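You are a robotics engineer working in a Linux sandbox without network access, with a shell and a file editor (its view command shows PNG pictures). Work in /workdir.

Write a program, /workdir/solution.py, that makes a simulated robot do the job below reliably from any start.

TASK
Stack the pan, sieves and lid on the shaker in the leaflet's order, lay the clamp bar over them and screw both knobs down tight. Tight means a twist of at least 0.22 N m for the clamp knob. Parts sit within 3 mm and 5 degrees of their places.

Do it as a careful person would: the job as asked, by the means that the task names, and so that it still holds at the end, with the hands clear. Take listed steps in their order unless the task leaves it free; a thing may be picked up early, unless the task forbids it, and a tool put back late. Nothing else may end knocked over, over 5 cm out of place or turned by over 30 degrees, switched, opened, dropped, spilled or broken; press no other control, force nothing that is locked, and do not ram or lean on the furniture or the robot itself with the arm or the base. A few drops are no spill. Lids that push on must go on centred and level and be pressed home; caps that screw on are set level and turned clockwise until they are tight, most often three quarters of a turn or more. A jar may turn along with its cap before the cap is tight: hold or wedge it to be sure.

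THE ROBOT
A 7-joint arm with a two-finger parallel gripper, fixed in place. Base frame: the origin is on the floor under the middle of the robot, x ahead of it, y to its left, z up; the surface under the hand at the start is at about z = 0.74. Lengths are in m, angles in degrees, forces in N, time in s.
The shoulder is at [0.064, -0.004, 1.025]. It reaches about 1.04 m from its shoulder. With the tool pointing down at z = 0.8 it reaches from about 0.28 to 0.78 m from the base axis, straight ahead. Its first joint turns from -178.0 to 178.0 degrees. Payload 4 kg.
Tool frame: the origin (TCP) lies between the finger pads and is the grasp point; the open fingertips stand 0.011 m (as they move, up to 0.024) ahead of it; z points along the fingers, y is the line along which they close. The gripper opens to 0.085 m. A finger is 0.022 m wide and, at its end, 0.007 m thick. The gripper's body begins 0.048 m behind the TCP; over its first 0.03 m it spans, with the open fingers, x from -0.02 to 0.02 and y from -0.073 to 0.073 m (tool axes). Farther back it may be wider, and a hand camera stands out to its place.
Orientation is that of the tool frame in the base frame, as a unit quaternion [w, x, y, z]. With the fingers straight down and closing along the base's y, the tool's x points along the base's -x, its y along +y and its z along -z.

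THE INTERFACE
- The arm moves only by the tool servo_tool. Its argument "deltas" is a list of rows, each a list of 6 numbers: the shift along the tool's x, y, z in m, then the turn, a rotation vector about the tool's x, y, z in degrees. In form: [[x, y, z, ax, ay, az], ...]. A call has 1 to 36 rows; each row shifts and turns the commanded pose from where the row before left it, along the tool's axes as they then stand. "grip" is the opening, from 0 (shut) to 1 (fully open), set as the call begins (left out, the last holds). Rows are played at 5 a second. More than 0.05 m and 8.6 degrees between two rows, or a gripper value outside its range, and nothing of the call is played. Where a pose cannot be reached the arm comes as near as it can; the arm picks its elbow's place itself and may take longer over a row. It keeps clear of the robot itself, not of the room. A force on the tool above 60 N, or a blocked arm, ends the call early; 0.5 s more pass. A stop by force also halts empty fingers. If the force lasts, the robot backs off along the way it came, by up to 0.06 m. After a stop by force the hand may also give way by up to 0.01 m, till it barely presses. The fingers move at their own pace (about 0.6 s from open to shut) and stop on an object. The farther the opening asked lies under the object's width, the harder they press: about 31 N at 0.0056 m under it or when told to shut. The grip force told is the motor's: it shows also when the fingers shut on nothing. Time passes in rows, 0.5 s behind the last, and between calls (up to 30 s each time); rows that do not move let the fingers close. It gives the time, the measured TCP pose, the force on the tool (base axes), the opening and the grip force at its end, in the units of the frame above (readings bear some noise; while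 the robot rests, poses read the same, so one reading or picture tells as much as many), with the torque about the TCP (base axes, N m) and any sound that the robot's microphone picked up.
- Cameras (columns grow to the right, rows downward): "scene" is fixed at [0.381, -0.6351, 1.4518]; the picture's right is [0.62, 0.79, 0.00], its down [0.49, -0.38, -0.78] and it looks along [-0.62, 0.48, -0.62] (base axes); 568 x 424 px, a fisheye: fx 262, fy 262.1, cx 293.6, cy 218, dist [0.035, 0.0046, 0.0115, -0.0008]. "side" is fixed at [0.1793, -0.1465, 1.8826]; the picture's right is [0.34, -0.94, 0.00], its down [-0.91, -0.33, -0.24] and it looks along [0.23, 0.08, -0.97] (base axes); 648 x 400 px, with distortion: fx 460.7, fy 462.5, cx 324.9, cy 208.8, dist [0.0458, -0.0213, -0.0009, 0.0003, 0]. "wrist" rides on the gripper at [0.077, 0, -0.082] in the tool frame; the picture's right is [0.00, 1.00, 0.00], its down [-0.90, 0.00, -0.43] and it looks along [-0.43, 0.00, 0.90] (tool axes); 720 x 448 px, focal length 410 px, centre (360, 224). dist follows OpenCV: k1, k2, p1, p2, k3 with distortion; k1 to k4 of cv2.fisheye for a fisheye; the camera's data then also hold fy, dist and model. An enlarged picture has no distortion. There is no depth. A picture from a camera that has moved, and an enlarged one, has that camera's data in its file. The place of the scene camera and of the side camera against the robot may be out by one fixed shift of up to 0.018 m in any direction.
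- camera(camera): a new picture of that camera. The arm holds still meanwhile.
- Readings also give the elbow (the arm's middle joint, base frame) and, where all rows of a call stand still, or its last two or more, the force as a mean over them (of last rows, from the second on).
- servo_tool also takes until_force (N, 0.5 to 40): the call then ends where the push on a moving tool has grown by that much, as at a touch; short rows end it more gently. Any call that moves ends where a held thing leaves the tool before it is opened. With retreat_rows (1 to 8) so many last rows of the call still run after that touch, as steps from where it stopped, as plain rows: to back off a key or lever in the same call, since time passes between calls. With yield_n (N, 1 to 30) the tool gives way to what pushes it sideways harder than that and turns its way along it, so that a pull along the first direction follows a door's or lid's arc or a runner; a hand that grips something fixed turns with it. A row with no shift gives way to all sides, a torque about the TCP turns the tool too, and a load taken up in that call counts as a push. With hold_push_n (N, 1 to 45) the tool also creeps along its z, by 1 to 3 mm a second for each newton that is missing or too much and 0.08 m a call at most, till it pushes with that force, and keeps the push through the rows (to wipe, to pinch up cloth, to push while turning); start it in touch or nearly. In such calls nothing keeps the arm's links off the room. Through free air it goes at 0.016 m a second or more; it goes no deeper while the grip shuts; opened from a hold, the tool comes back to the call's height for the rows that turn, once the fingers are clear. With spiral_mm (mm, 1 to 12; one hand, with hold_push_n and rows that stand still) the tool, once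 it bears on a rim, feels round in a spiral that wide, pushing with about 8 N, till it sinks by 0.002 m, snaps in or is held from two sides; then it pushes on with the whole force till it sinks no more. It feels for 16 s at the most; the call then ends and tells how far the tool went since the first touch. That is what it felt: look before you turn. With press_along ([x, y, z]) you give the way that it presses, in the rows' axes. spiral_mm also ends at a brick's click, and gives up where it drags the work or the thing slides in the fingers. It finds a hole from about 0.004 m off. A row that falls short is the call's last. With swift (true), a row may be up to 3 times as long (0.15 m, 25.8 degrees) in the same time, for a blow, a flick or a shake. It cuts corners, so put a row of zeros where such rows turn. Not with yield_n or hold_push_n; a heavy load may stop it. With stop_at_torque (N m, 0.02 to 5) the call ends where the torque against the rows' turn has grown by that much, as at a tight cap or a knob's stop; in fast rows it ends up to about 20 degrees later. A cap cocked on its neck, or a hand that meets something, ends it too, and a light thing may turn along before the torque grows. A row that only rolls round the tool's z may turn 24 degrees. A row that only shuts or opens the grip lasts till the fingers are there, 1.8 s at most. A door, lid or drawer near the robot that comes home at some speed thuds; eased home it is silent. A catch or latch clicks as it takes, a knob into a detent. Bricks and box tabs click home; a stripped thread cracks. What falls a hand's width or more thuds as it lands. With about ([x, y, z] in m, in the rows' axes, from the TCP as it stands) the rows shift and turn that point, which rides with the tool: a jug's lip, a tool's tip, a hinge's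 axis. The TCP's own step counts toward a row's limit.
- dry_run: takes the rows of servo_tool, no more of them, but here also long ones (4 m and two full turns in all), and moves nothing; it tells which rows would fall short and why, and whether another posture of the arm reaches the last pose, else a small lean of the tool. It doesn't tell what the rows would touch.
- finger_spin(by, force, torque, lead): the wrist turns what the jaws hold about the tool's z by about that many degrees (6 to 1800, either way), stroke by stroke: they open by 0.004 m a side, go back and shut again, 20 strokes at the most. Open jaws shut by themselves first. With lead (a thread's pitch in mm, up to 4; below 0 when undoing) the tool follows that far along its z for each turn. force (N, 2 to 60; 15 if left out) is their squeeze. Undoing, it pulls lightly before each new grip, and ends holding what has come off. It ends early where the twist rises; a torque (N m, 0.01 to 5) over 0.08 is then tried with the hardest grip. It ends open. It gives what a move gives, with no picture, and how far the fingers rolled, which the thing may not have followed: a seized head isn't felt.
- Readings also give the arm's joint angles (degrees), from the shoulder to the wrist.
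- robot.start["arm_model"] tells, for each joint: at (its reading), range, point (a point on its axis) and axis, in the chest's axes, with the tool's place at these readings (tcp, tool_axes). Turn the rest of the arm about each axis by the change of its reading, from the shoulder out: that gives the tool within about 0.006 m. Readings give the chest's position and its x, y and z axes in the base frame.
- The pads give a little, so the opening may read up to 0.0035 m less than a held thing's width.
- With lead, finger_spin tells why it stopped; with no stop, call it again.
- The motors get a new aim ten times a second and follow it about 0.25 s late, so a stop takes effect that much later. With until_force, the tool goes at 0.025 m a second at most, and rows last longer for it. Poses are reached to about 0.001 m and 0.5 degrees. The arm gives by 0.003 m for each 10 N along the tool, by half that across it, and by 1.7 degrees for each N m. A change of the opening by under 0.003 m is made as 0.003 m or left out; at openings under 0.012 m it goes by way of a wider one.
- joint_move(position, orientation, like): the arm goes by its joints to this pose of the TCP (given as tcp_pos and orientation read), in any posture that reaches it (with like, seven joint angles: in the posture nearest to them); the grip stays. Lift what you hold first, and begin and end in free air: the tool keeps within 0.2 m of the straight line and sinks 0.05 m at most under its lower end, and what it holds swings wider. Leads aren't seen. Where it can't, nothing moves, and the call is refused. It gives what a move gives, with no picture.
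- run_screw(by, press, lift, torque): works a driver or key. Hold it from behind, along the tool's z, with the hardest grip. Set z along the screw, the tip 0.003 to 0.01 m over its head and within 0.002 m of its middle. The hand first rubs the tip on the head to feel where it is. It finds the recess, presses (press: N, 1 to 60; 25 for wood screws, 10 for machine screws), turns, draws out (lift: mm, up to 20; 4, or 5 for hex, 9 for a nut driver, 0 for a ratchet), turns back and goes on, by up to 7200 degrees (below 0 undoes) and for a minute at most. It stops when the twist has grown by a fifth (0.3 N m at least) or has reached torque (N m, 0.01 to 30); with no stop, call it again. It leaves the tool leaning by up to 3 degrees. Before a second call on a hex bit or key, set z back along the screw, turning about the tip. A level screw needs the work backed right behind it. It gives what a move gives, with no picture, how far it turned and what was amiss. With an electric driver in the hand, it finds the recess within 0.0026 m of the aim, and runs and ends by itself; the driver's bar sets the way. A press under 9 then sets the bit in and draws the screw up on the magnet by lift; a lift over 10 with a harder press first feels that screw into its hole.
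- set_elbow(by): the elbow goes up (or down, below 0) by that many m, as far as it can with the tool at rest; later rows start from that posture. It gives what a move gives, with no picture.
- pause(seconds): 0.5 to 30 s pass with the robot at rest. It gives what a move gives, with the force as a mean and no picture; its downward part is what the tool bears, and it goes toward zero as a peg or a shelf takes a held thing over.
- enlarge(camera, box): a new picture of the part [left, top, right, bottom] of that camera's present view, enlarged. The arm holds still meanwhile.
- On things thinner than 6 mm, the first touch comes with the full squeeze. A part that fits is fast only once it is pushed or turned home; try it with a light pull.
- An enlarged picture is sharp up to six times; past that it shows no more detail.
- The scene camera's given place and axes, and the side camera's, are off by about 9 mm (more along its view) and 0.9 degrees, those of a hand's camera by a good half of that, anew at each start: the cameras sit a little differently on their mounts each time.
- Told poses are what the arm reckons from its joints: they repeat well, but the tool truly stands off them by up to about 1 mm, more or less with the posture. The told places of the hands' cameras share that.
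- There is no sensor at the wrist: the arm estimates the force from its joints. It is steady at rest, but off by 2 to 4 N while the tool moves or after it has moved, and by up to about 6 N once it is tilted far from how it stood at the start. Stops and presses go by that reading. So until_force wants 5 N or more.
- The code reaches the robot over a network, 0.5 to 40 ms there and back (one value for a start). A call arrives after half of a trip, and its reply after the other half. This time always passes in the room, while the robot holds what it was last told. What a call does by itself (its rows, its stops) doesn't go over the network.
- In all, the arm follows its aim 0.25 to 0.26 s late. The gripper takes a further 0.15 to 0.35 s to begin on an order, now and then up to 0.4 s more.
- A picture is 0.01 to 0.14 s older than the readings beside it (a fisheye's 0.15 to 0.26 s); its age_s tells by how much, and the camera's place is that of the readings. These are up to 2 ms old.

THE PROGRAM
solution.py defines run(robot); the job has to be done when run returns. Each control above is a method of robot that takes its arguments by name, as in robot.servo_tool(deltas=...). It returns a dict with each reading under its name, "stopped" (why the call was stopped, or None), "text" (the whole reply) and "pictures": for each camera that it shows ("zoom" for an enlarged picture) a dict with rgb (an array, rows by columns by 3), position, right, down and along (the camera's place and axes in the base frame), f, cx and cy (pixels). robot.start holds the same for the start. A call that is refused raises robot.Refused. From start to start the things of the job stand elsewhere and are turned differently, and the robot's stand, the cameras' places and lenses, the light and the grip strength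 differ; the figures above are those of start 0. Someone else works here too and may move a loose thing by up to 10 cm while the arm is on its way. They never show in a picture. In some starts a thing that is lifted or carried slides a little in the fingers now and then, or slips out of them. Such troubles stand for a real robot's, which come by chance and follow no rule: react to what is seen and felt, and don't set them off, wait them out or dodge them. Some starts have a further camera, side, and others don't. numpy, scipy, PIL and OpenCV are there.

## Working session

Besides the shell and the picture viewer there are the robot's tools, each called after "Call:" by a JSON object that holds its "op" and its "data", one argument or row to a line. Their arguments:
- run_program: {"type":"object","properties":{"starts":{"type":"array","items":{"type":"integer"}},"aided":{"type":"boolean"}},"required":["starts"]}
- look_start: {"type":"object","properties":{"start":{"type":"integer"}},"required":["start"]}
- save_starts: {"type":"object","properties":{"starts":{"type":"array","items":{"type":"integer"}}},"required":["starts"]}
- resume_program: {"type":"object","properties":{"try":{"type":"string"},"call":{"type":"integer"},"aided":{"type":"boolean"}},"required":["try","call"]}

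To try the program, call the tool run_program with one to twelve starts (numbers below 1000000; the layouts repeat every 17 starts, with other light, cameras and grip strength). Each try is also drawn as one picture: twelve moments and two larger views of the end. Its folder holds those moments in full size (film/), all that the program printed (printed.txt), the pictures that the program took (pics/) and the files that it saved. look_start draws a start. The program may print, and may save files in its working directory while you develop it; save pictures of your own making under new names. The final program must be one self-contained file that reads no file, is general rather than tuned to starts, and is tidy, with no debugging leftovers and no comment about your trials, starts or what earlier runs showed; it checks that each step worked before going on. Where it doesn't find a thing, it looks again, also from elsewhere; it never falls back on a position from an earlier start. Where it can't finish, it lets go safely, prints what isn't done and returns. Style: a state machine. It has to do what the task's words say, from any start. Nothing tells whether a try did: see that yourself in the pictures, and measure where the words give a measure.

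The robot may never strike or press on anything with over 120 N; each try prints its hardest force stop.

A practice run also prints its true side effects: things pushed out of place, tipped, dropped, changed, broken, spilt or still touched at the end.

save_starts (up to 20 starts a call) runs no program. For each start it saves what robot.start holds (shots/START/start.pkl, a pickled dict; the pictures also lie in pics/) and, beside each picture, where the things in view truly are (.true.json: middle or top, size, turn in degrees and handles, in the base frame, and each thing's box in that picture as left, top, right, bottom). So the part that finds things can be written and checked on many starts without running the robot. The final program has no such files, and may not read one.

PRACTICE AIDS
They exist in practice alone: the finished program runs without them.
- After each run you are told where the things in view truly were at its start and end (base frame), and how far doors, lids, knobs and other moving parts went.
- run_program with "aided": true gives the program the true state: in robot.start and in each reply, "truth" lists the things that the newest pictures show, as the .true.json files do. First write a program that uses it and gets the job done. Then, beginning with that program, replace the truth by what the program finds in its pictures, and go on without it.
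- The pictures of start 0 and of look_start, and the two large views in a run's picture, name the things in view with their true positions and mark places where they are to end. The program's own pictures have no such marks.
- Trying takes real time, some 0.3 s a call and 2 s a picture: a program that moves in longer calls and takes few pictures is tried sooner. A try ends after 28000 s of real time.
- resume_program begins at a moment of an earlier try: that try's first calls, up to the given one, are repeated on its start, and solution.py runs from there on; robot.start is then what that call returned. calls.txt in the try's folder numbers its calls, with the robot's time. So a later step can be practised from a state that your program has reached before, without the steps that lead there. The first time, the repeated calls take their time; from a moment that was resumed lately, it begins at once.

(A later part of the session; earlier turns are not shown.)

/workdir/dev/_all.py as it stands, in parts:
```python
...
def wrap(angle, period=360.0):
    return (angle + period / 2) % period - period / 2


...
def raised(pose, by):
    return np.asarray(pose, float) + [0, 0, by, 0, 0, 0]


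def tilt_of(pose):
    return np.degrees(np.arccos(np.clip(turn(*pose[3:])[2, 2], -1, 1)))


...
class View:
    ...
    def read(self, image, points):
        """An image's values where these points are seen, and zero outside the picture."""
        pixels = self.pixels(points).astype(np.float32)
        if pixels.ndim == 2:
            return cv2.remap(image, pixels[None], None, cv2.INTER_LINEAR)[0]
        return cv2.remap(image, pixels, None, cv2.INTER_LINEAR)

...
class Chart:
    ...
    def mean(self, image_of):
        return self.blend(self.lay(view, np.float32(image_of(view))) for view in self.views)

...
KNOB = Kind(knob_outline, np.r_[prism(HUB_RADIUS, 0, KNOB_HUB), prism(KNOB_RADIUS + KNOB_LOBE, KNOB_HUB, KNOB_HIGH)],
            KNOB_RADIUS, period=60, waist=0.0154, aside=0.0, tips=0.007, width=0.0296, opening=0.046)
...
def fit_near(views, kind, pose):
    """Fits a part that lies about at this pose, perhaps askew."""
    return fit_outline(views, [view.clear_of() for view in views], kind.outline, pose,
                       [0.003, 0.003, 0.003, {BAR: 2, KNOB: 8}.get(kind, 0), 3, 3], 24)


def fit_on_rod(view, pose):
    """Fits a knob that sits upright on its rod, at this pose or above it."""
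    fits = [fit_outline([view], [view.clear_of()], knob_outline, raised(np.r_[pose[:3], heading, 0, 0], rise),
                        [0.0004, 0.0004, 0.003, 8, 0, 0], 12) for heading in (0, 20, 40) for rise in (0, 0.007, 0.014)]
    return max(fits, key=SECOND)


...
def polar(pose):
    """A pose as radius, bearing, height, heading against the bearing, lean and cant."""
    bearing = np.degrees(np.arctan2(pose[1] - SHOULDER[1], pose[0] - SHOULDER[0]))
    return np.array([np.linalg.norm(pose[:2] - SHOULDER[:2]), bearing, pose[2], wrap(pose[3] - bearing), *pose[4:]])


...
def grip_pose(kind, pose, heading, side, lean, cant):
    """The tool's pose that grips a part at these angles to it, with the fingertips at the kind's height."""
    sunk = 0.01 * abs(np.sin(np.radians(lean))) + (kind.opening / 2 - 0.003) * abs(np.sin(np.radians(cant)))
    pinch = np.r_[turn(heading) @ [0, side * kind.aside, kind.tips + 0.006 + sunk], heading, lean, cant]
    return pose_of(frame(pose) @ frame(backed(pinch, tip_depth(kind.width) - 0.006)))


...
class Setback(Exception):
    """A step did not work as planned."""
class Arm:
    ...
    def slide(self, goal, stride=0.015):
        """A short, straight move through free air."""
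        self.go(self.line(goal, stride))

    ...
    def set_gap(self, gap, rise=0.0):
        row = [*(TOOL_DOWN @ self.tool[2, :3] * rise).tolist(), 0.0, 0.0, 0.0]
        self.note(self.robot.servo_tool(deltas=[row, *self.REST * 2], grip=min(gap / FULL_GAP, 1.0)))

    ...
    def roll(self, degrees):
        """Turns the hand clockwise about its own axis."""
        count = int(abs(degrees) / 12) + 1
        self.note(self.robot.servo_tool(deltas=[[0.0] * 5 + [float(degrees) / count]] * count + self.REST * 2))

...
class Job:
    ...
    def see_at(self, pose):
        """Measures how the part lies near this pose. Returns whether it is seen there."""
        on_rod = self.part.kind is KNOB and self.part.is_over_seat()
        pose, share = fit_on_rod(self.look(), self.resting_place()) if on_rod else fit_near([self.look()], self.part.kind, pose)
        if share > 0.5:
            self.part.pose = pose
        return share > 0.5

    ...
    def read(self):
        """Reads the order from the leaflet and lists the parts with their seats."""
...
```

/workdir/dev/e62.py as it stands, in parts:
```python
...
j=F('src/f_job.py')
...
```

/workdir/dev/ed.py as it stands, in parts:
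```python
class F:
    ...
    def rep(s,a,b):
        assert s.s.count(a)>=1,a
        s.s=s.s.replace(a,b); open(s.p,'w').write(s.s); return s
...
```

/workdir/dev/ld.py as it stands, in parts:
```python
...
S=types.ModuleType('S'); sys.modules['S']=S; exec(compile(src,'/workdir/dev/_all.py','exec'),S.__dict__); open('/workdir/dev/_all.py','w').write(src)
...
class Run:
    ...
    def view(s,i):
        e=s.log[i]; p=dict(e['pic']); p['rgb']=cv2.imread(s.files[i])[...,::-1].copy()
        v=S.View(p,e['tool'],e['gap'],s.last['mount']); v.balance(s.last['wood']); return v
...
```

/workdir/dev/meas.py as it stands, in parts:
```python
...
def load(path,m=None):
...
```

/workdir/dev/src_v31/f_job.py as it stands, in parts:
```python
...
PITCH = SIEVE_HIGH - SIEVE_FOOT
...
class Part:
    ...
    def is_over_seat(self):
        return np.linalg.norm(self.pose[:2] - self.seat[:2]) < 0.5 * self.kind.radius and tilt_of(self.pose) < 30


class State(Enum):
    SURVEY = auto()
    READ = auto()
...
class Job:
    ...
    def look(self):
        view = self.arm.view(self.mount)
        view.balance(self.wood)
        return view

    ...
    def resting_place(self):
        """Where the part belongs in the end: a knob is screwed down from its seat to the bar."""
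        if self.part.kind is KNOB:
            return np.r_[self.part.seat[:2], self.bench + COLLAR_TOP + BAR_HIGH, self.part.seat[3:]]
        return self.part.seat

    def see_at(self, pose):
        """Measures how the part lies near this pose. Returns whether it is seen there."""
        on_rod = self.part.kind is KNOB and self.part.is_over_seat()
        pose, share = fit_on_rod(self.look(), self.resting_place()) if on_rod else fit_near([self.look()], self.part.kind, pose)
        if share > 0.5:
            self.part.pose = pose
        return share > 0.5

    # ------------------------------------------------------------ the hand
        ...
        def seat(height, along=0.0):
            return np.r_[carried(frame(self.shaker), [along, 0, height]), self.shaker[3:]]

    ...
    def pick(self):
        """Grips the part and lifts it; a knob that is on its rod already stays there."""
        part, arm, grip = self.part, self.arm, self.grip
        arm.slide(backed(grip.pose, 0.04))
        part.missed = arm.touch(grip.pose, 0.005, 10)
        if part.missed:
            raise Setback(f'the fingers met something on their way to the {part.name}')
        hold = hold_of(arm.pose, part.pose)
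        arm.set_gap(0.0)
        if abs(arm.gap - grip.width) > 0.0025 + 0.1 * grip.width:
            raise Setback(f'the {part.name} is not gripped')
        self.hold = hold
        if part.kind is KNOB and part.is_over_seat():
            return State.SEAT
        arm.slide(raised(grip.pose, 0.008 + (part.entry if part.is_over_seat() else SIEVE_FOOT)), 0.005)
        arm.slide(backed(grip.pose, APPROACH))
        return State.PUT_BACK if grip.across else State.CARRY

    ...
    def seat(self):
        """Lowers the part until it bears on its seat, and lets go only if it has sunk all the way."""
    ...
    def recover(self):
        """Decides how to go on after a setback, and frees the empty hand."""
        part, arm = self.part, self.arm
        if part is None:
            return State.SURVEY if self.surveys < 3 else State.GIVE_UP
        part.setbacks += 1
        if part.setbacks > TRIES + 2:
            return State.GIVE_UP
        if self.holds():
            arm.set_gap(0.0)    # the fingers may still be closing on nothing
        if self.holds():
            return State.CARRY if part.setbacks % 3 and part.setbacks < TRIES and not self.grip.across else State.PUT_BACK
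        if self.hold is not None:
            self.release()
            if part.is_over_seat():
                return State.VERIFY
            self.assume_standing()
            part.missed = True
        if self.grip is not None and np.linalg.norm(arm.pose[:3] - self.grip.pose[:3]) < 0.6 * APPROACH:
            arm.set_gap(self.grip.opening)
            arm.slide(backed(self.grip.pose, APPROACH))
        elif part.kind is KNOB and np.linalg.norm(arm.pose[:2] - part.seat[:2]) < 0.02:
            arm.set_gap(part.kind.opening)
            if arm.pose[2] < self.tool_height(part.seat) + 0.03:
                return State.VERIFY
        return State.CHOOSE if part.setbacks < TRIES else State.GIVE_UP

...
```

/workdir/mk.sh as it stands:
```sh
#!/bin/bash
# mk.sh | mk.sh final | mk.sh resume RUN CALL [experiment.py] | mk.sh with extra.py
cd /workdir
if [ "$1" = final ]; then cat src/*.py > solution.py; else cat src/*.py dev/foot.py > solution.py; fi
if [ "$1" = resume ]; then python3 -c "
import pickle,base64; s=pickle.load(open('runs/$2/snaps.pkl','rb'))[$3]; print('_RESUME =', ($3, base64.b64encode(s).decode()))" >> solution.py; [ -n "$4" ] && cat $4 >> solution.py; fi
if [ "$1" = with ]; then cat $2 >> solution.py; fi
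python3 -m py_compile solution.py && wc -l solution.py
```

View /workdir/v/a.png

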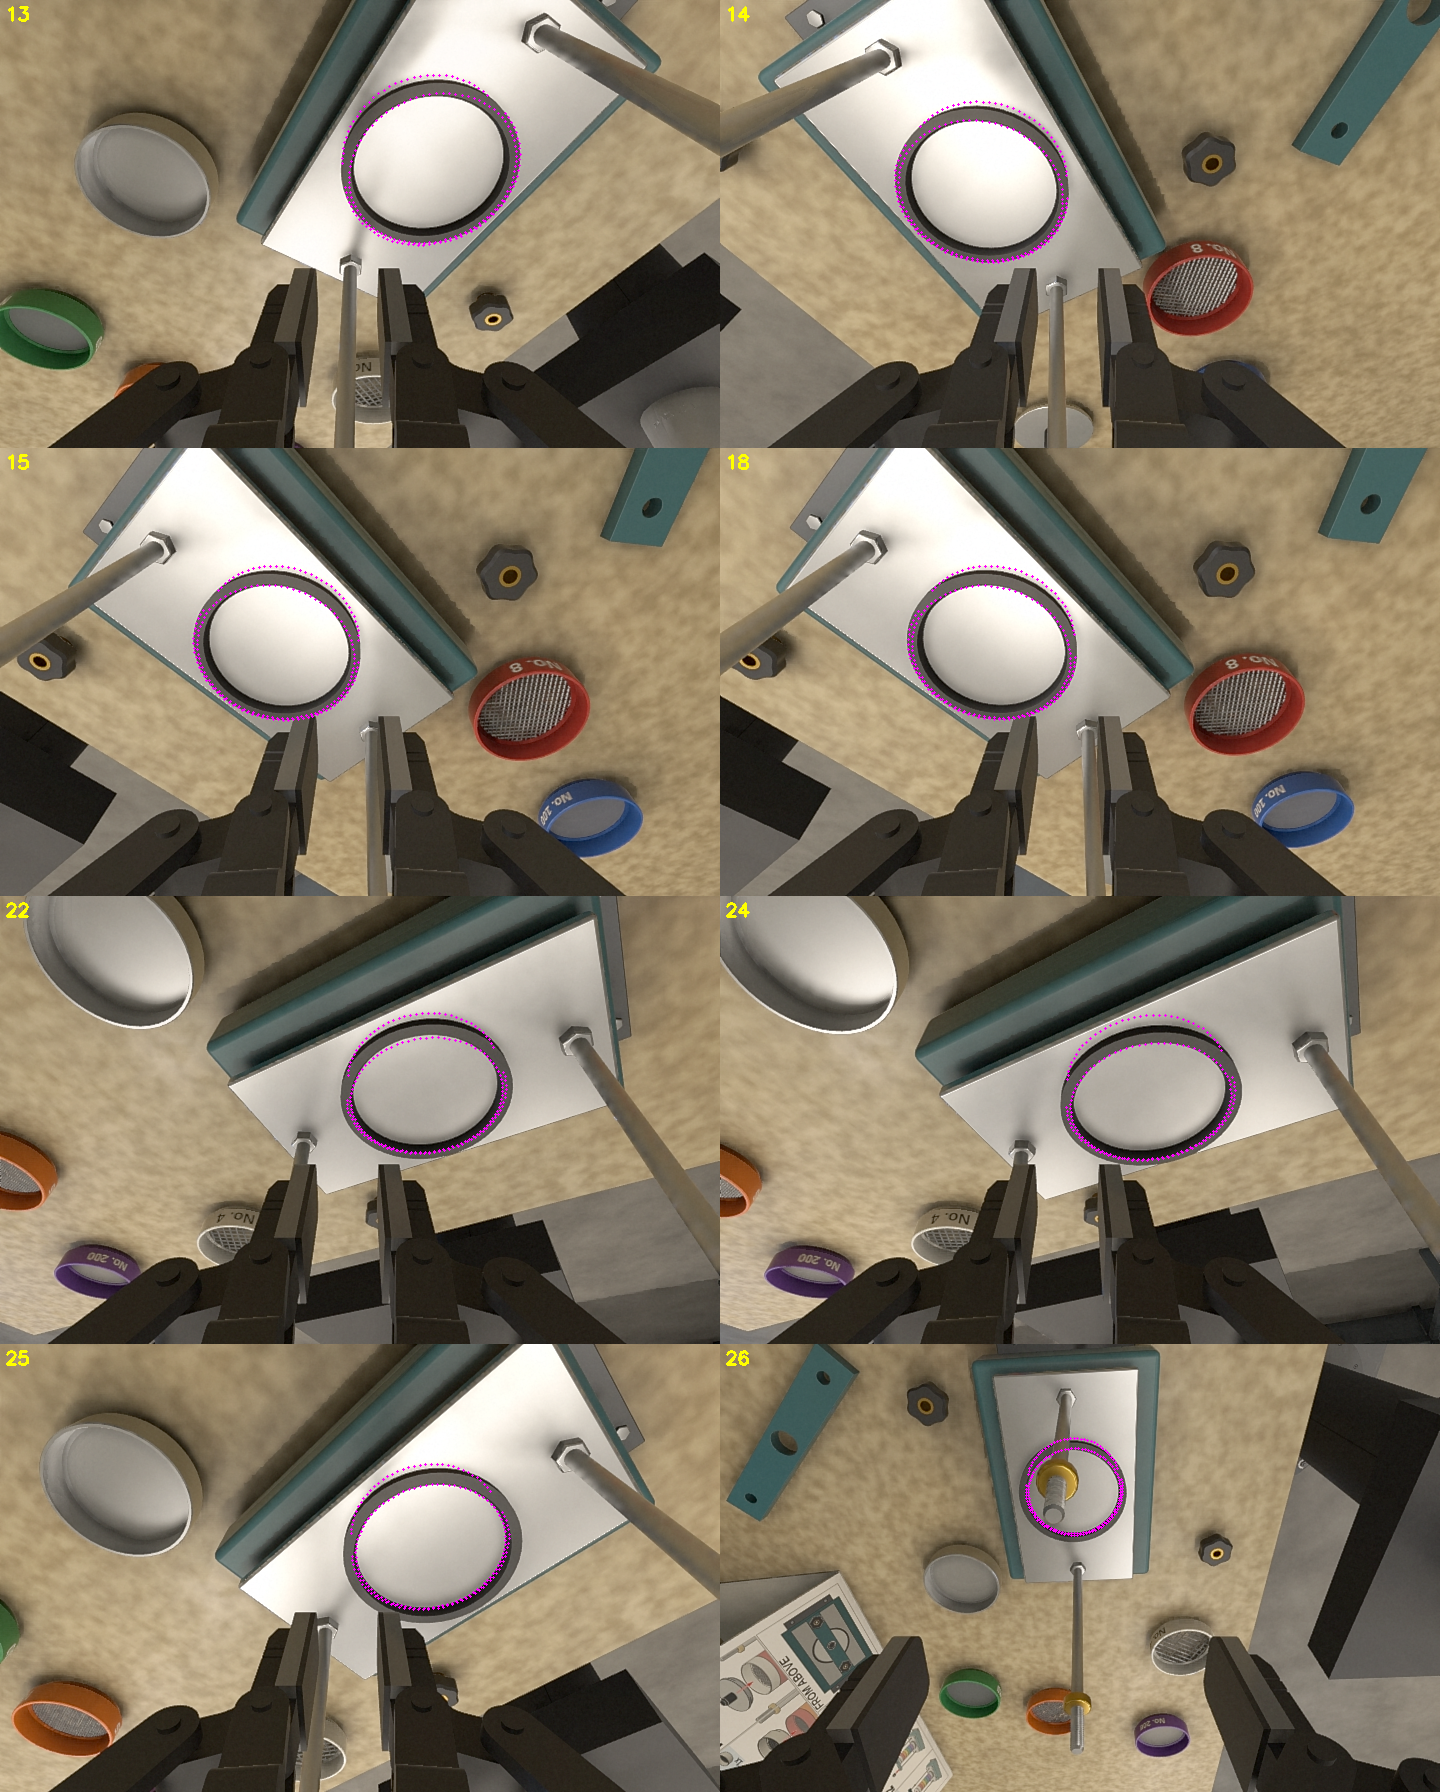

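```bash
cd /workdir; cat dev/x_more.py; grep -h -A0 '^  seated' runs/032_*/out.txt runs/026_*/out.txt | awk '{k=$2; if($3=="sieve")k=$2"_s"; print k, $NF}' | sort | awk '{a[$1]=a[$1]" "$2} END{for(k in a) print k, a[k]}'; grep -A32 -m1 TIGHTEN runs/032_start140/out.txt | cut -c1-170
```

```text
def _HOOK(j, state):
    """After each knob: how much further it goes until the fingers cam over."""
    if state is State.CHOOSE and j.part is not None and j.part.kind is KNOB and j.part.placed:
        p = j.part; arm = j.arm; r = arm.robot
        def yaw():
            T = r.camera(camera='wrist')['truth']; return min((t for t in T if 'knob' in t['name']), key=lambda t: np.linalg.norm(t['centre'][:2] - p.seat[:2]))['yaw']
        y0 = yaw(); aim = polar(arm.pose)[1] + 30; j.centre_on_knob(aim + wrap(p.pose[3] - aim, 60)); arm.set_gap(0); F = arm.reply['grip_force']; back, forth = [], []
        for k in range(24): arm.roll(-2.0); back.append(-arm.reply['torque'][2])
        for k in range(38): arm.roll(2.0); forth.append(arm.reply['torque'][2])
        print('grip', F, 'further', wrap(y0 - yaw()), 'undo', np.reshape(back, (-1, 4)).mean(1).round(2).tolist(), 'redo', np.reshape(forth[:36], (-1, 4)).mean(1).round(2).tolist())
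        arm.set_gap(KNOB.opening); arm.slide(raised(arm.pose, 0.06))
pan  0.25 0.26 0.26 0.26 0.28 0.29 0.29 0.3 0.3 0.3 0.31 0.31 0.32 0.32 0.32 0.32 0.33 0.35 0.36 0.36 0.36 0.37 0.37 0.38 0.38 0.38 0.38 0.39 0.39 0.39 0.41 0.41 0.42 0.42 0.42 0.42 0.43 0.43 0.43 0.44 0.44 0.45 0.45 0.45 0.45 0.46 0.46 0.47 0.47 0.48 0.48 0.48 0.49 0.49 0.49 0.49 0.5 0.5 0.5 0.5 0.5 0.5 0.5 0.51 0.51 0.51 0.51 0.52 0.52 0.52 0.52 0.52 0.52 0.52 0.52 0.52 0.52 0.52 0.52 0.53 0.53 0.53 0.53 0.53 0.53 0.53 0.53 0.53 0.53 0.53 0.53 0.53 0.53 0.53 0.54 0.54 0.54 0.54 0.55 0.55 0.55 0.55 0.55 0.55 0.56 0.56 0.56 0.56 0.56 0.57 0.57 0.57 0.57 0.57 0.58 0.58 0.58 0.59 0.6 0.6 0.6 0.61 0.61 0.61 0.63 0.63 0.63 0.63 0.67 0.72 0.76 0.77 0.79 0.79 0.81 0.81 0.81 0.81 0.81 0.82 0.82 0.82 0.83 0.84 0.84 0.85 0.85
white_s  0.68 0.73 0.73 0.75 0.75 0.76 0.77 0.77 0.77 0.78 0.79 0.79 0.79 0.8 0.8 0.82 0.82 0.83
orange_s  0.66 0.73 0.75 0.75 0.76 0.78 0.78 0.79 0.79 0.79 0.81 0.81 0.82 0.83 0.85 0.85 0.86 0.87
lid  0.81 0.88 0.89 0.89 0.89 0.9 0.9 0.92 0.92 0.92 0.93 0.93 0.93 0.94 0.94 0.94 0.94 0.95
purple_s  0.48 0.48 0.51 0.54 0.55 0.55 0.56 0.56 0.61 0.61 0.62 0.62 0.62 0.68 0.68 0.68 0.68 0.72 0.74 0.74 0.75 0.75 0.77 0.77 0.78 0.78 0.78 0.79 0.8 0.8 0.8 0.81 0.81 0.83
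red_s  0.64 0.72 0.75 0.75 0.77 0.77 0.77 0.78 0.78 0.79 0.79 0.8 0.81 0.81 0.83 0.83 0.83 0.84
green_s  0.51 0.51 0.54 0.55 0.65 0.66 0.66 0.66 0.68 0.75 0.77 0.78 0.78 0.78 0.79 0.79 0.81 0.81 0.81 0.82 0.83 0.83 0.84 0.85 0.87 0.87
blue_s  0.62 0.73 0.74 0.75 0.76 0.77 0.78 0.79 0.79 0.79 0.8 0.8 0.8 0.82 0.83 0.83 0.83 0.85
knob  0.73 0.74 0.75 0.75 0.76 0.76 0.76 0.76 0.76 0.77 0.77 0.77 0.77 0.77 0.78 0.78 0.78 0.78 0.78 0.78 0.78 0.78 0.78 0.78 0.78 0.79 0.79 0.79 0.79 0.79 0.79 0.79 0.79 0.79 0.79 0.8 0.8 0.8 0.8 0.8 0.8 0.8 0.8 0.8 0.8 0.8 0.81 0.81 0.81 0.81 0.81 0.81 0.81 0.82 0.82 0.84
yellow_s  0.71 0.75 0.76 0.77 0.77 0.77 0.78 0.81 0.83 0.83 0.83 0.83 0.83 0.84 0.84 0.85 0.86 0.87
bar  0.75 0.75 0.8 0.8 0.81 0.81 0.81 0.81 0.83 0.83 0.83 0.84 0.84 0.84 0.84 0.85 0.87 0.92
--                                                                                                                                                                                                                                                               
TIGHTEN knob
   #402 pic 78
  seated knob [ 0.5 -0.1  0.5 32.5  0.   0. ] 0.81
   #403 servo 9  t984 [ 489.3 -174.6  992.2   -1.4   -1.     0.4] g44.8 [ 0.5  0.5 -0.1] T0.13 F0.0 [-15  24  11  86  -5  72  25]  
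   #404 servo 5  t986 [ 489.  -175.2  992.9    8.1   -0.2    0. ] g44.8 [ 1.1 -1.2 -1.5] T0.01 F0.2 [-16  24   9  87  -4  70  34]  
   #405 servo 5 {'grip': 0.0} t988 [ 488.9 -175.4  992.9    8.1   -0.1    0.1] g29.1 [ 0.3 -0.1 -1.6] T0.18 F22.4 [-16  24   9  87  -4  70  34]  
   #406 servo 5  t990 [ 489.1 -175.4  992.9    5.8    0.     0.1] g29.7 [ 0.4 -0.7  0. ] T0.50 F22.7 [-16  24  10  87  -4  70  32]  
   #407 servo 5  t991 [ 489.1 -175.4  992.8    2.9    0.     0.1] g29.7 [ 0.2 -0.3 -0.7] T0.03 F22.9 [-16  24  10  87  -4  70  29]  
   #408 servo 5  t992 [ 489.1 -175.3  992.7   -0.1   -0.     0.1] g30.5 [ 0.6 -3.2  0.2] T0.14 F22.5 [-15  24  11  87  -5  70  26]  
   #409 servo 5 {'grip': 0.5411764705882353} t994 [ 489.2 -175.3  992.7   -0.6   -0.     0.1] g46.5 [ 1.  -2.5  0.2] T-0.07 F0.1 [-15  24  11  87  -5  70  26]  
VERIFY knob
   #410 servo 7  t996 [ 489.4 -175.1 1054.1   -0.6   -0.     0.1] g46.5 [-0.6 -0.9 -2. ] [-15  21  11  78  -4  80  26]  
   #411 pic 79
  seated knob [ 0.8 -0.   1.3 27.5  0.   0. ] 0.78
  verify err knob [ 0.8 -0.   1.3 27.5  0.   0. ]
CHOOSE knob
LOCATE knob
   #412 servo 23  t1002 [351.3   6.8 978.2  85.8  -9.9  -0.2] g46.5 [ 0.1 -0.5  0.8] [  1   4 -11 116  12  62  68]  
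   #413 servo 8  t1005 [349.8   7.2 850.7  86.3 -10.1  -0. ] g46.5 [-0.8 -2.   0.8] [  4  19  -9 129  21  36  56]  
   #414 pic 80
  found knob[349.3  -9.7  27. ]s0.83d0.00
PICK knob
   #415 servo 5  t1007 [349.9   0.  811.8  87.  -10.1   0.2] g46.5 [-1.4 -1.6  0.3] [  6  25  -6 132  26  28  52]  
   #416 servo 11 {'until_force': 10} t1009 [349.1  -7.1 771.3  87.   -9.9  -0.1] g46.5 [ 1.3 -1.2  1.1] [  9  32   0 135  32  18  47]  
   #417 servo 5 {'grip': 0.0} t1011 [349.1  -7.  771.2  87.   -9.9  -0.1] g29.1 [ 1.5 -1.2  1.1] [  9  32   1 135  32  18  47]  
   #418 servo 6  t1013 [349.7  -6.8 787.1  87.   -9.9  -0.1] g29.1 [ 0.1 -0.7 -1.1] [  7  29  -2 134  30  22  49]  
   #419 servo 7  t1015 [350.5   7.9 850.2  87.  -10.4   0.1] g29.1 [-0.3 -0.5 -1.7] [  4  19 -10 129  22  37  55]  
CARRY knob
   #420 pic 81
  held knob [  2.9  -0.3 -31.7 -60.3   4.9   8.6] -> [  2.4   0.1 -31.1 -60.3   4.7   8.1] 0.98
   #421 servo 10  t1018 [ 350.7    7.6 1039.9   87.   -10.4    0.1] g29.1 [-0.7 -1.7 -2. ] [  0   1 -12 108  11  74  72]  
   #422 servo 22  t1023 [ 491.9  -25.7 1039.3   -6.1   -9.3    0.2] g29.1 [-0.6 -1.   1.6] [-2 24  4 77 -2 88 -1]  
   #423 servo 3  t1024 [ 491.8  -25.6 1026.8   -6.    -9.3    0.2] g29.1 [0.2 0.3 0.2] [-2 25  4 79 -2 86 -1]  
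```

```bash
cd /workdir; python3 - <<'E'
import glob,re,numpy as np,collections
np.set_printoptions(precision=2,suppress=True,linewidth=200)
D=collections.defaultdict(list)
for f in glob.glob('runs/032_*/out.txt')+glob.glob('runs/026_*/out.txt'):
    L=open(f).read().split('\n')
    for i,l in enumerate(L):
        if l.startswith('  verify err') and '!!' not in L[i-1]:
            name=l.split('[')[0].split()[-1]; v=np.array(l.split('[')[1].strip('] ').split(),float); D[name].append(np.r_[v,float(L[i-1].split()[-1])])
for k,v in D.items():
    v=np.array(v); print(k,len(v),'xy max',np.hypot(v[:,0],v[:,1]).max().round(2),'dz',v[:,2].min(),v[:,2].max(),'tilt',np.hypot(v[:,4],v[:,5]).max().round(1),'share',v[:,6].min())
E
python3 -c "
import pickle; print([k for k in pickle.load(open('/workdir/runs/032_start140/snaps.pkl','rb')) if k>385 or k<45])"
cd dev; cat > t71.py <<'E'
from ld import *
import os
out=[]
for d in sorted(glob.glob('/workdir/runs/032_*'))[:6]:
    R=Run(os.path.basename(d)); row=[]
    for i,e in enumerate(R.log[:-1]):
        if e['state']=='VERIFY' and e['part'] not in('knob','bar','lid'):
            names=[p[0] for p in e['parts']]; k=names.index(e['part'])+1
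            v=R.view(i); kind=S.LID if names[k]=='lid' else S.SIEVE
            p,s=S.fit_near([v],kind,e['parts'][k][2]); q=e['parts'][k][2]
            row.append(f"{s:.2f}/{np.hypot(*(p[:2]-q[:2]))*1000:.0f}/{(p[2]-q[2])*1000:.0f}/{S.tilt_of(p):.0f}")
    print(d[-3:],*row)
E
python3 t71.py
```

```text
pan 18 xy max 1.2 dz -1.6 0.6 tilt 1.4 share 0.72
sieve 126 xy max 2.12 dz -1.6 1.0 tilt 1.4 share 0.61
lid 18 xy max 1.0 dz -1.8 0.6 tilt 0.5 share 0.81
bar 18 xy max 2.4 dz -3.1 0.4 tilt 1.1 share 0.75
knob 36 xy max 0.98 dz -2.5 2.3 tilt 0.0 share 0.75
[0, 22, 24, 27, 32, 36, 37, 39, 43, 387, 394, 396, 401, 409, 411, 414, 419, 426, 428, 433, 443, 445]
135 0.49/1/2/2 0.46/0/3/5 0.48/5/-5/5 0.55/4/-7/4 0.55/4/-11/3 0.50/6/0/3 0.59/7/-9/4 0.77/0/-3/0
136 0.40/5/-3/7 0.51/3/-10/4 0.49/3/-10/4 0.47/4/-2/8 0.40/6/-9/2 0.47/5/-3/2 0.47/2/3/3 0.79/1/-3/1
137 0.37/1/1/3 0.43/9/-6/2 0.40/10/-2/1 0.49/3/-13/1 0.41/3/-0/1 0.40/3/2/4 0.39/5/1/3 0.79/1/-4/0
138 0.49/5/-11/4 0.75/1/-18/0 0.64/2/-15/2 0.53/9/-5/5 0.44/1/2/4 0.43/2/4/2 0.47/5/4/2 0.78/1/-2/0
139 0.58/2/-15/2 0.78/0/-18/1 0.78/2/-17/0 0.78/0/-17/0 0.67/2/-15/2 0.74/1/-17/0 0.83/1/-18/1 0.79/1/-2/0
140 0.43/9/-6/2 0.55/4/-13/1 0.61/3/-14/2 0.51/10/-5/4 0.82/0/-18/0 0.83/1/-17/0 0.56/7/-9/3 0.47/6/-2/3 0.80/1/-2/0
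```

```bash
cd /workdir/dev; cat ed.py; cat > e90.py <<'E'
from ed import F
f=F('../src/f_job.py')
f.rep('''0.5 * self.kind.radius and tilt_of(self.pose) < 30
''','''0.5 * self.kind.radius and tilt_of(self.pose) < 30

    def is_on_rod(self):
        return self.kind is KNOB and self.is_over_seat()
''')
f.rep('''        on_rod = self.part.kind is KNOB and self.part.is_over_seat()
        pose, share = fit_on_rod(self.look(), self.resting_place()) if on_rod else fit_near([self.look()], self.part.kind, pose)
        if share > 0.5:
            self.part.pose = pose
        return share > 0.5
''','''        part, view = self.part, self.look()
        found, share = fit_on_rod(view, self.resting_place()) if part.is_on_rod() else fit_near([view], part.kind, pose)
        seen = share > 0.5 and (part.is_on_rod() or found[2] > pose[2] - PITCH / 2)
        if seen:
            part.pose = found
        return seen
''')
f.rep('''            raise Setback(f'the {part.name} is not gripped')
        self.hold = hold
        if part.kind is KNOB and part.is_over_seat():
''','''            part.missed = not part.is_on_rod()
            raise Setback(f'the {part.name} is not gripped')
        self.hold = hold
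        if part.is_on_rod():
''')
f.rep('''            if part.is_over_seat():
                return State.VERIFY
''','''            if part.is_over_seat() and part.pose[2] < part.seat[2] + part.entry + 0.01:
                return State.VERIFY
''')
E
python3 e90.py; cd ..; git diff --stat 2>/dev/null; diff -r src dev/src_v31; ./mk.sh resume 032_start140 36
```

```text
class F:
    def __init__(s,p): s.p='/workdir/'+p; s.s=open(s.p).read()
    def rep(s,a,b):
        assert s.s.count(a)>=1,a
        s.s=s.s.replace(a,b); open(s.p,'w').write(s.s); return s
    def span(s,a,b,new):
        i=s.s.index(a); j=s.s.index(b,i) if b else len(s.s)
        s.s=s.s[:i]+new+s.s[j:]; open(s.p,'w').write(s.s); return s
1757 solution.pyTraceback (most recent call last):
  File "/workdir/dev/e90.py", line 2, in <module>
    f=F('../src/f_job.py')
  File "/workdir/dev/ed.py", line 2, in __init__
    def __init__(s,p): s.p='/workdir/'+p; s.s=open(s.p).read()
                                              ~~~~^^^^^
FileNotFoundError: [Errno 2] No such file or directory: '/workdir/../src/f_job.py'
```

```bash
cd /workdir/dev; sed -i "s#'../src/#'src/#" e90.py; python3 e90.py; cd ..; diff -r src dev/src_v31 | head -50; ./mk.sh resume 032_start140 36 dev/x_more.py
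```

```text
diff -r src/f_job.py dev/src_v31/f_job.py
33,35d32
<     def is_on_rod(self):
<         return self.kind is KNOB and self.is_over_seat()
< 
158,163c155,159
<         part, view = self.part, self.look()
<         found, share = fit_on_rod(view, self.resting_place()) if part.is_on_rod() else fit_near([view], part.kind, pose)
<         seen = share > 0.5 and (part.is_on_rod() or found[2] > pose[2] - PITCH / 2)
<         if seen:
<             part.pose = found
<         return seen
---
>         on_rod = self.part.kind is KNOB and self.part.is_over_seat()
>         pose, share = fit_on_rod(self.look(), self.resting_place()) if on_rod else fit_near([self.look()], self.part.kind, pose)
>         if share > 0.5:
>             self.part.pose = pose
>         return share > 0.5
340d335
<             part.missed = not part.is_on_rod()
343c338
<         if part.is_on_rod():
---
>         if part.kind is KNOB and part.is_over_seat():
449c444
<             if part.is_over_seat() and part.pose[2] < part.seat[2] + part.entry + 0.01:
---
>             if part.is_over_seat():
1773 solution.py
```

Call:
{"op": "resume_program", "data": {
  "try": "032_start140",
  "call": 36,
  "aided": true
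}}

```text
start 140: the program ran to its end; ended at 1313 s after 465 calls; force stops 0; side effects: none; picture: runs/033_start140/film.png
truly, at the start (base frame, m): catch pan middle [0.586, 0.073, 0.752], turned -13.0 degrees; purple sieve middle [0.385, 0.315, 0.752], turned 26.0 degrees; blue sieve middle [0.542, -0.405, 0.752], turned -156.0 degrees; green sieve middle [0.647, 0.204, 0.752], turned 81.0 degrees; yellow sieve middle [0.416, -0.492, 0.752], turned 87.0 degrees; orange sieve middle [0.537, 0.249, 0.752], turned -79.0 degrees; red sieve middle [0.563, -0.264, 0.752], turned -39.0 degrees; white sieve middle [0.37, 0.13, 0.752], turned 61.0 degrees; sieve lid middle [0.374, -0.369, 0.754], turned 89.0 degrees; clamp bar middle [0.742, -0.141, 0.746], turned -138.0 degrees; clamp knob middle [0.35, -0.01, 0.75], turned 147.0 degrees; clamp knob middle [0.606, -0.167, 0.75], turned -105.0 degrees
truly, at the end (base frame, m): catch pan middle [0.489, -0.1, 0.808], turned 162.0 degrees; purple sieve middle [0.49, -0.1, 0.826], turned -95.0 degrees; blue sieve middle [0.49, -0.101, 0.844], turned 155.0 degrees; green sieve middle [0.49, -0.101, 0.862], turned -20.0 degrees; yellow sieve middle [0.49, -0.101, 0.88], turned 74.0 degrees; orange sieve middle [0.489, -0.101, 0.898], turned -144.0 degrees; red sieve middle [0.489, -0.101, 0.916], turned -51.0 degrees; white sieve middle [0.49, -0.101, 0.934], turned 4.0 degrees; sieve lid middle [0.49, -0.1, 0.953], turned 125.0 degrees; clamp bar middle [0.49, -0.101, 0.957], turned 90.0 degrees; clamp knob middle [0.49, -0.025, 0.973], turned 77.0 degrees; clamp knob middle [0.49, -0.175, 0.973], turned -179.0 degrees
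#205 PICK white sieve - slip z105
grip 22.6 further 1.0 undo [0.38, 0.16, 0.12, 0.15, 0.1, 0.07] redo [-0.06, -0.03, 0.04, 0.18, 0.16, 0.2, 0.28, 0.28, 0.17]
#386 PICK knob - slip z104
grip 22.5 further 3.0 undo [0.27, 0.12, 0.02, 0.08, 0.05, -0.03] redo [-0.02, 0.1, 0.09, 0.11, 0.11, 0.45, 0.43, 0.32, -0.02]
```

```bash
cd /workdir; cat > dev/x_peak.py <<'E'
def _EXPERIMENT(j, state):
    arm, p, r = j.arm, j.part, j.arm.robot
    def yaw():
        T = r.camera(camera='wrist')['truth']; return min((t for t in T if 'knob' in t['name']), key=lambda t: np.linalg.norm(t['centre'][:2] - p.seat[:2]))['yaw']
    j.see_at(j.resting_place()); print('yaw', yaw())
    for dz in (0.0, -0.004, 0.004, None):
        rows = []
        for cycle in range(10):
            aim = polar(arm.pose)[1] + 20; h = aim + wrap(p.pose[3] - aim, 60)
            arm.slide(raised(grip_pose(KNOB, np.r_[p.seat[:2], p.pose[2], h, 0, 0], 0, 1, 0, 0), dz or 0), 0.003)
            if dz is not None: arm.set_gap(0)
            row = []; h0 = arm.pose[3]
            for k in range(8):
                arm.roll(1.5); row.append([arm.reply['torque'][2], arm.gap * 1000, wrap(arm.pose[3] - h0 + 1.5 * (k + 1))])
            arm.set_gap(KNOB.opening); rows.append(row)
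        m = np.mean(rows, 0); print(dz, 'T', m[:, 0].round(2).tolist(), 'sd', np.std(rows, 0)[:, 0].mean().round(2), 'gap', m[:, 1].round(1).tolist(), 'lag', m[:, 2].round(2).tolist(), 'yaw', yaw())
E
grep -n -B1 -A1 '^VERIFY knob' runs/033_start140/out.txt | cut -c1-100;  python3 -c "
import pickle; print([k for k in pickle.load(open('/workdir/runs/033_start140/snaps.pkl','rb')) if k>285])"; tail -5 runs/033_start140/calls.txt | cut -c1-150
```

```text
425-   #306 servo 5 {'grip': 0.5411764705882353} t788 [ 489.3 -174.7  994.2   -3.1    0.3    0.2] g4
426:VERIFY knob
427-   #307 servo 6  t790 [ 489.9 -175.2 1052.7   -3.1    0.3    0.2] g45.6 [-1.2 -0.7  0.2] [-15  2
--
595-   #428 servo 5 {'grip': 0.5411764705882353} t1200 [489.5 -25.3 993.4  14.6   0.1   0.1] g45.9 [
596:VERIFY knob
597-   #429 servo 6  t1202 [ 489.6  -25.8 1053.1   14.5    0.2    0.1] g45.9 [ 0.  -0.2 -1. ] [ 9 17
[291, 293, 298, 306, 308, 376, 381, 386, 387, 390, 397, 400, 405, 412, 414, 419, 428, 430, 498]
497 1306.3 s servo_tool
498 1308.2 s servo_tool
499 1309.3 s servo_tool
500 1311.0 s servo_tool
501 1312.8 s joint_move
```

```bash
cd /workdir; ./mk.sh resume 033_start140 428 dev/x_peak.py
```

```text
1778 solution.py
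```

Call:
{"op": "resume_program", "data": {
  "try": "033_start140",
  "call": 428,
  "aided": true
}}

```text
start 140: the program ran to its end; ended at 1562 s after 436 calls; force stops 0; side effects: none; picture: runs/034_start140/film.png
truly, at the start (base frame, m): catch pan middle [0.586, 0.073, 0.752], turned -13.0 degrees; purple sieve middle [0.385, 0.315, 0.752], turned 26.0 degrees; blue sieve middle [0.542, -0.405, 0.752], turned -156.0 degrees; green sieve middle [0.647, 0.204, 0.752], turned 81.0 degrees; yellow sieve middle [0.416, -0.492, 0.752], turned 87.0 degrees; orange sieve middle [0.537, 0.249, 0.752], turned -79.0 degrees; red sieve middle [0.563, -0.264, 0.752], turned -39.0 degrees; white sieve middle [0.37, 0.13, 0.752], turned 61.0 degrees; sieve lid middle [0.374, -0.369, 0.754], turned 89.0 degrees; clamp bar middle [0.742, -0.141, 0.746], turned -138.0 degrees; clamp knob middle [0.35, -0.01, 0.75], turned 147.0 degrees; clamp knob middle [0.606, -0.167, 0.75], turned -105.0 degrees
truly, at the end (base frame, m): catch pan middle [0.479, -0.113, 0.814], turned -72.0 degrees; purple sieve middle [0.492, -0.098, 0.836], turned -93.0 degrees; blue sieve middle [0.495, -0.095, 0.854], turned 159.0 degrees; green sieve middle [0.498, -0.092, 0.871], turned -16.0 degrees; yellow sieve middle [0.416, -0.492, 0.752], turned 87.0 degrees; orange sieve middle [0.537, 0.249, 0.752], turned -79.0 degrees; red sieve middle [0.586, -0.271, 0.752], turned -75.0 degrees; white sieve middle [0.372, 0.129, 0.752], turned 58.0 degrees; sieve lid middle [0.374, -0.369, 0.754], turned 89.0 degrees; clamp bar middle [0.742, -0.141, 0.746], turned -138.0 degrees; clamp knob middle [0.358, -0.016, 0.753], turned 152.0 degrees; clamp knob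 middle [0.674, 0.223, 0.75], turned 153.0 degrees; leaflet middle [0.835, 0.219, 0.873], turned -86.0 degrees
yaw 152.0
0.0 T [0.06, 0.06, 0.06, 0.02, 0.05, 0.01, 0.06, 0.07] sd 0.08 gap [7.6, 7.6, 7.6, 7.6, 7.6, 7.3, 7.3, 7.3] lag [0.15, 0.22, 0.21, 0.19, 0.14, 0.16, 0.26, 0.39] yaw 152.0
-0.004 T [0.06, 0.02, 0.06, 0.03, 0.01, 0.02, 0.04, 0.05] sd 0.09 gap [7.6, 7.6, 7.6, 7.6, 7.6, 7.3, 7.3, 7.3] lag [0.23, 0.26, 0.2, 0.22, 0.1, 0.16, 0.24, 0.35] yaw 152.0
0.004 T [0.05, 0.08, 0.12, 0.1, 0.04, 0.02, 0.1, 0.11] sd 0.08 gap [7.6, 7.6, 7.6, 7.6, 7.6, 7.3, 7.3, 7.3] lag [0.3, 0.27, 0.24, 0.2, 0.19, 0.16, 0.21, 0.32] yaw 152.0
None T [0.05, 0.05, 0.04, 0.01, 0.02, 0.05, 0.08, 0.03] sd 0.07 gap [45.9, 45.9, 45.9, 45.9, 45.9, 45.9, 45.9, 45.9] lag [0.13, 0.16, 0.18, 0.22, 0.1, 0.2, 0.14, 0.14] yaw 152.0
```

```bash
cd /workdir; ./mk.sh resume 032_start140 409 dev/x_peak.py
```

```text
1778 solution.py
```

Call:
{"op": "resume_program", "data": {
  "try": "032_start140",
  "call": 409,
  "aided": true
}}

```text
start 140: the program ran to its end; ended at 1506 s after 436 calls; force stops 0; side effects: none; picture: runs/035_start140/film.png
truly, at the start (base frame, m): catch pan middle [0.586, 0.073, 0.752], turned -13.0 degrees; purple sieve middle [0.385, 0.315, 0.752], turned 26.0 degrees; blue sieve middle [0.542, -0.405, 0.752], turned -156.0 degrees; green sieve middle [0.647, 0.204, 0.752], turned 81.0 degrees; yellow sieve middle [0.416, -0.492, 0.752], turned 87.0 degrees; orange sieve middle [0.537, 0.249, 0.752], turned -79.0 degrees; red sieve middle [0.563, -0.264, 0.752], turned -39.0 degrees; white sieve middle [0.37, 0.13, 0.752], turned 61.0 degrees; sieve lid middle [0.374, -0.369, 0.754], turned 89.0 degrees; clamp bar middle [0.742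, -0.141, 0.746], turned -138.0 degrees; clamp knob middle [0.35, -0.01, 0.75], turned 147.0 degrees; clamp knob middle [0.606, -0.167, 0.75], turned -105.0 degrees
truly, at the end (base frame, m): catch pan middle [0.494, -0.102, 0.812], turned -87.0 degrees; purple sieve middle [0.385, 0.315, 0.752], turned 26.0 degrees; blue sieve middle [0.542, -0.405, 0.752], turned -156.0 degrees; green sieve middle [0.647, 0.204, 0.752], turned 81.0 degrees; yellow sieve middle [0.416, -0.492, 0.752], turned 87.0 degrees; orange sieve middle [0.537, 0.249, 0.752], turned -79.0 degrees; red sieve middle [0.563, -0.264, 0.752], turned -39.0 degrees; white sieve middle [0.37, 0.13, 0.752], turned 61.0 degrees; sieve lid middle [0.374, -0.369, 0.754], turned 89.0 degrees; clamp bar middle [0.742, -0.141, 0.746], turned -138.0 degrees; clamp knob middle [0.35, -0.01, 0.75], turned 147.0 degrees; clamp knob middle [0.606, -0.167, 0.75], turned -105.0 degrees
yaw -105.0
0.0 T [0.04, 0.0, 0.04, 0.07, 0.07, 0.03, 0.07, 0.02] sd 0.06 gap [7.6, 7.6, 7.6, 7.6, 7.6, 7.6, 7.6, 7.6] lag [0.19, 0.25, 0.18, 0.2, 0.19, 0.18, 0.23, 0.23] yaw -105.0
-0.004 T [0.1, 0.05, 0.04, 0.04, 0.05, 0.05, 0.1, 0.07] sd 0.08 gap [7.6, 7.6, 7.6, 7.6, 7.6, 7.6, 7.6, 7.6] lag [0.26, 0.28, 0.24, 0.31, 0.33, 0.21, 0.18, 0.21] yaw -105.0
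0.004 T [0.11, 0.05, 0.07, 0.11, 0.04, 0.03, 0.07, 0.09] sd 0.09 gap [7.6, 7.6, 7.6, 7.6, 7.6, 7.6, 7.6, 7.6] lag [0.2, 0.31, 0.29, 0.29, 0.27, 0.27, 0.23, 0.24] yaw -105.0
None T [0.02, 0.02, 0.02, 0.01, -0.02, 0.0, 0.03, 0.0] sd 0.07 gap [46.5, 46.5, 46.5, 46.5, 46.5, 46.5, 46.5, 46.5] lag [0.11, 0.21, 0.17, 0.08, 0.11, 0.06, 0.1, 0.08] yaw -105.0
```

```bash
cd /workdir; (cat dev/x_peak.py; cat <<'E'
_PEAK, _EXPERIMENT = _EXPERIMENT, None
def _HOOK(j, state):
    if state is State.CHOOSE and j.part is None:
        for p in j.parts[:9]: p.placed = True
    if state is State.VERIFY and j.part.kind is KNOB and j.part.tight:
        _PEAK(j, state); return State.END
E
) > dev/x_peak2.py; ./mk.sh with dev/x_peak2.py
```

```text
1783 solution.py
```

Call:
{"op": "run_program", "data": {
  "starts": [140],
  "aided": true
}}

```text
start 140: the program ran to its end; ended at 1190 s after 550 calls; force stops 0; side effects: none; picture: runs/036_start140/film.png
truly, at the start (base frame, m): catch pan middle [0.586, 0.073, 0.752], turned -13.0 degrees; purple sieve middle [0.385, 0.315, 0.752], turned 26.0 degrees; blue sieve middle [0.542, -0.405, 0.752], turned -156.0 degrees; green sieve middle [0.647, 0.204, 0.752], turned 81.0 degrees; yellow sieve middle [0.416, -0.492, 0.752], turned 87.0 degrees; orange sieve middle [0.537, 0.249, 0.752], turned -79.0 degrees; red sieve middle [0.563, -0.264, 0.752], turned -39.0 degrees; white sieve middle [0.37, 0.13, 0.752], turned 61.0 degrees; sieve lid middle [0.374, -0.369, 0.754], turned 89.0 degrees; clamp bar middle [0.742, -0.141, 0.746], turned -138.0 degrees; clamp knob middle [0.35, -0.01, 0.75], turned 147.0 degrees; clamp knob middle [0.606, -0.167, 0.75], turned -105.0 degrees
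truly, at the end (base frame, m): catch pan middle [0.586, 0.073, 0.752], turned -13.0 degrees; purple sieve middle [0.385, 0.315, 0.752], turned 26.0 degrees; blue sieve middle [0.542, -0.405, 0.752], turned -156.0 degrees; green sieve middle [0.647, 0.204, 0.752], turned 81.0 degrees; yellow sieve middle [0.416, -0.492, 0.752], turned 87.0 degrees; orange sieve middle [0.537, 0.249, 0.752], turned -79.0 degrees; red sieve middle [0.563, -0.264, 0.752], turned -39.0 degrees; white sieve middle [0.37, 0.13, 0.752], turned 61.0 degrees; sieve lid middle [0.374, -0.369, 0.754], turned 89.0 degrees; clamp bar middle [0.49, -0.101, 0.957], turned 90.0 degrees; clamp knob middle [0.49, -0.175, 0.973], turned -5.0 degrees; clamp knob middle [0.606, -0.167, 0.75], turned -105.0 degrees
#52 PICK knob - slip z95
yaw 3.0
0.0 T [-0.19, -0.16, -0.15, 0.02, 0.21, 0.4, 0.42, 0.38] sd 0.21 gap [30.5, 30.2, 29.8, 29.8, 29.9, 30.0, 30.3, 30.7] lag [0.13, 0.23, 0.31, 0.57, 0.95, 1.11, 1.2, 1.21] yaw -5.0
-0.004 T [-0.27, -0.24, -0.32, -0.36, -0.07, 0.14, 0.36, 0.41] sd 0.15 gap [31.1, 30.8, 30.5, 29.9, 29.7, 29.2, 29.7, 30.0] lag [0.14, 0.03, -0.04, -0.05, 0.26, 0.76, 1.0, 1.09] yaw -6.0
0.004 T [-0.33, -0.21, -0.32, -0.3, -0.04, 0.19, 0.34, 0.34] sd 0.11 gap [31.1, 30.8, 30.4, 29.9, 29.7, 29.6, 29.8, 30.0] lag [0.13, 0.17, 0.04, 0.03, 0.47, 0.92, 1.19, 1.31] yaw -5.0
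None T [-0.02, -0.02, -0.08, -0.05, -0.03, -0.0, -0.0, -0.02] sd 0.07 gap [46.5, 46.5, 46.5, 46.5, 46.5, 46.5, 46.5, 46.5] lag [0.07, 0.08, 0.13, 0.08, 0.12, 0.2, 0.03, 0.0] yaw -5.0
```

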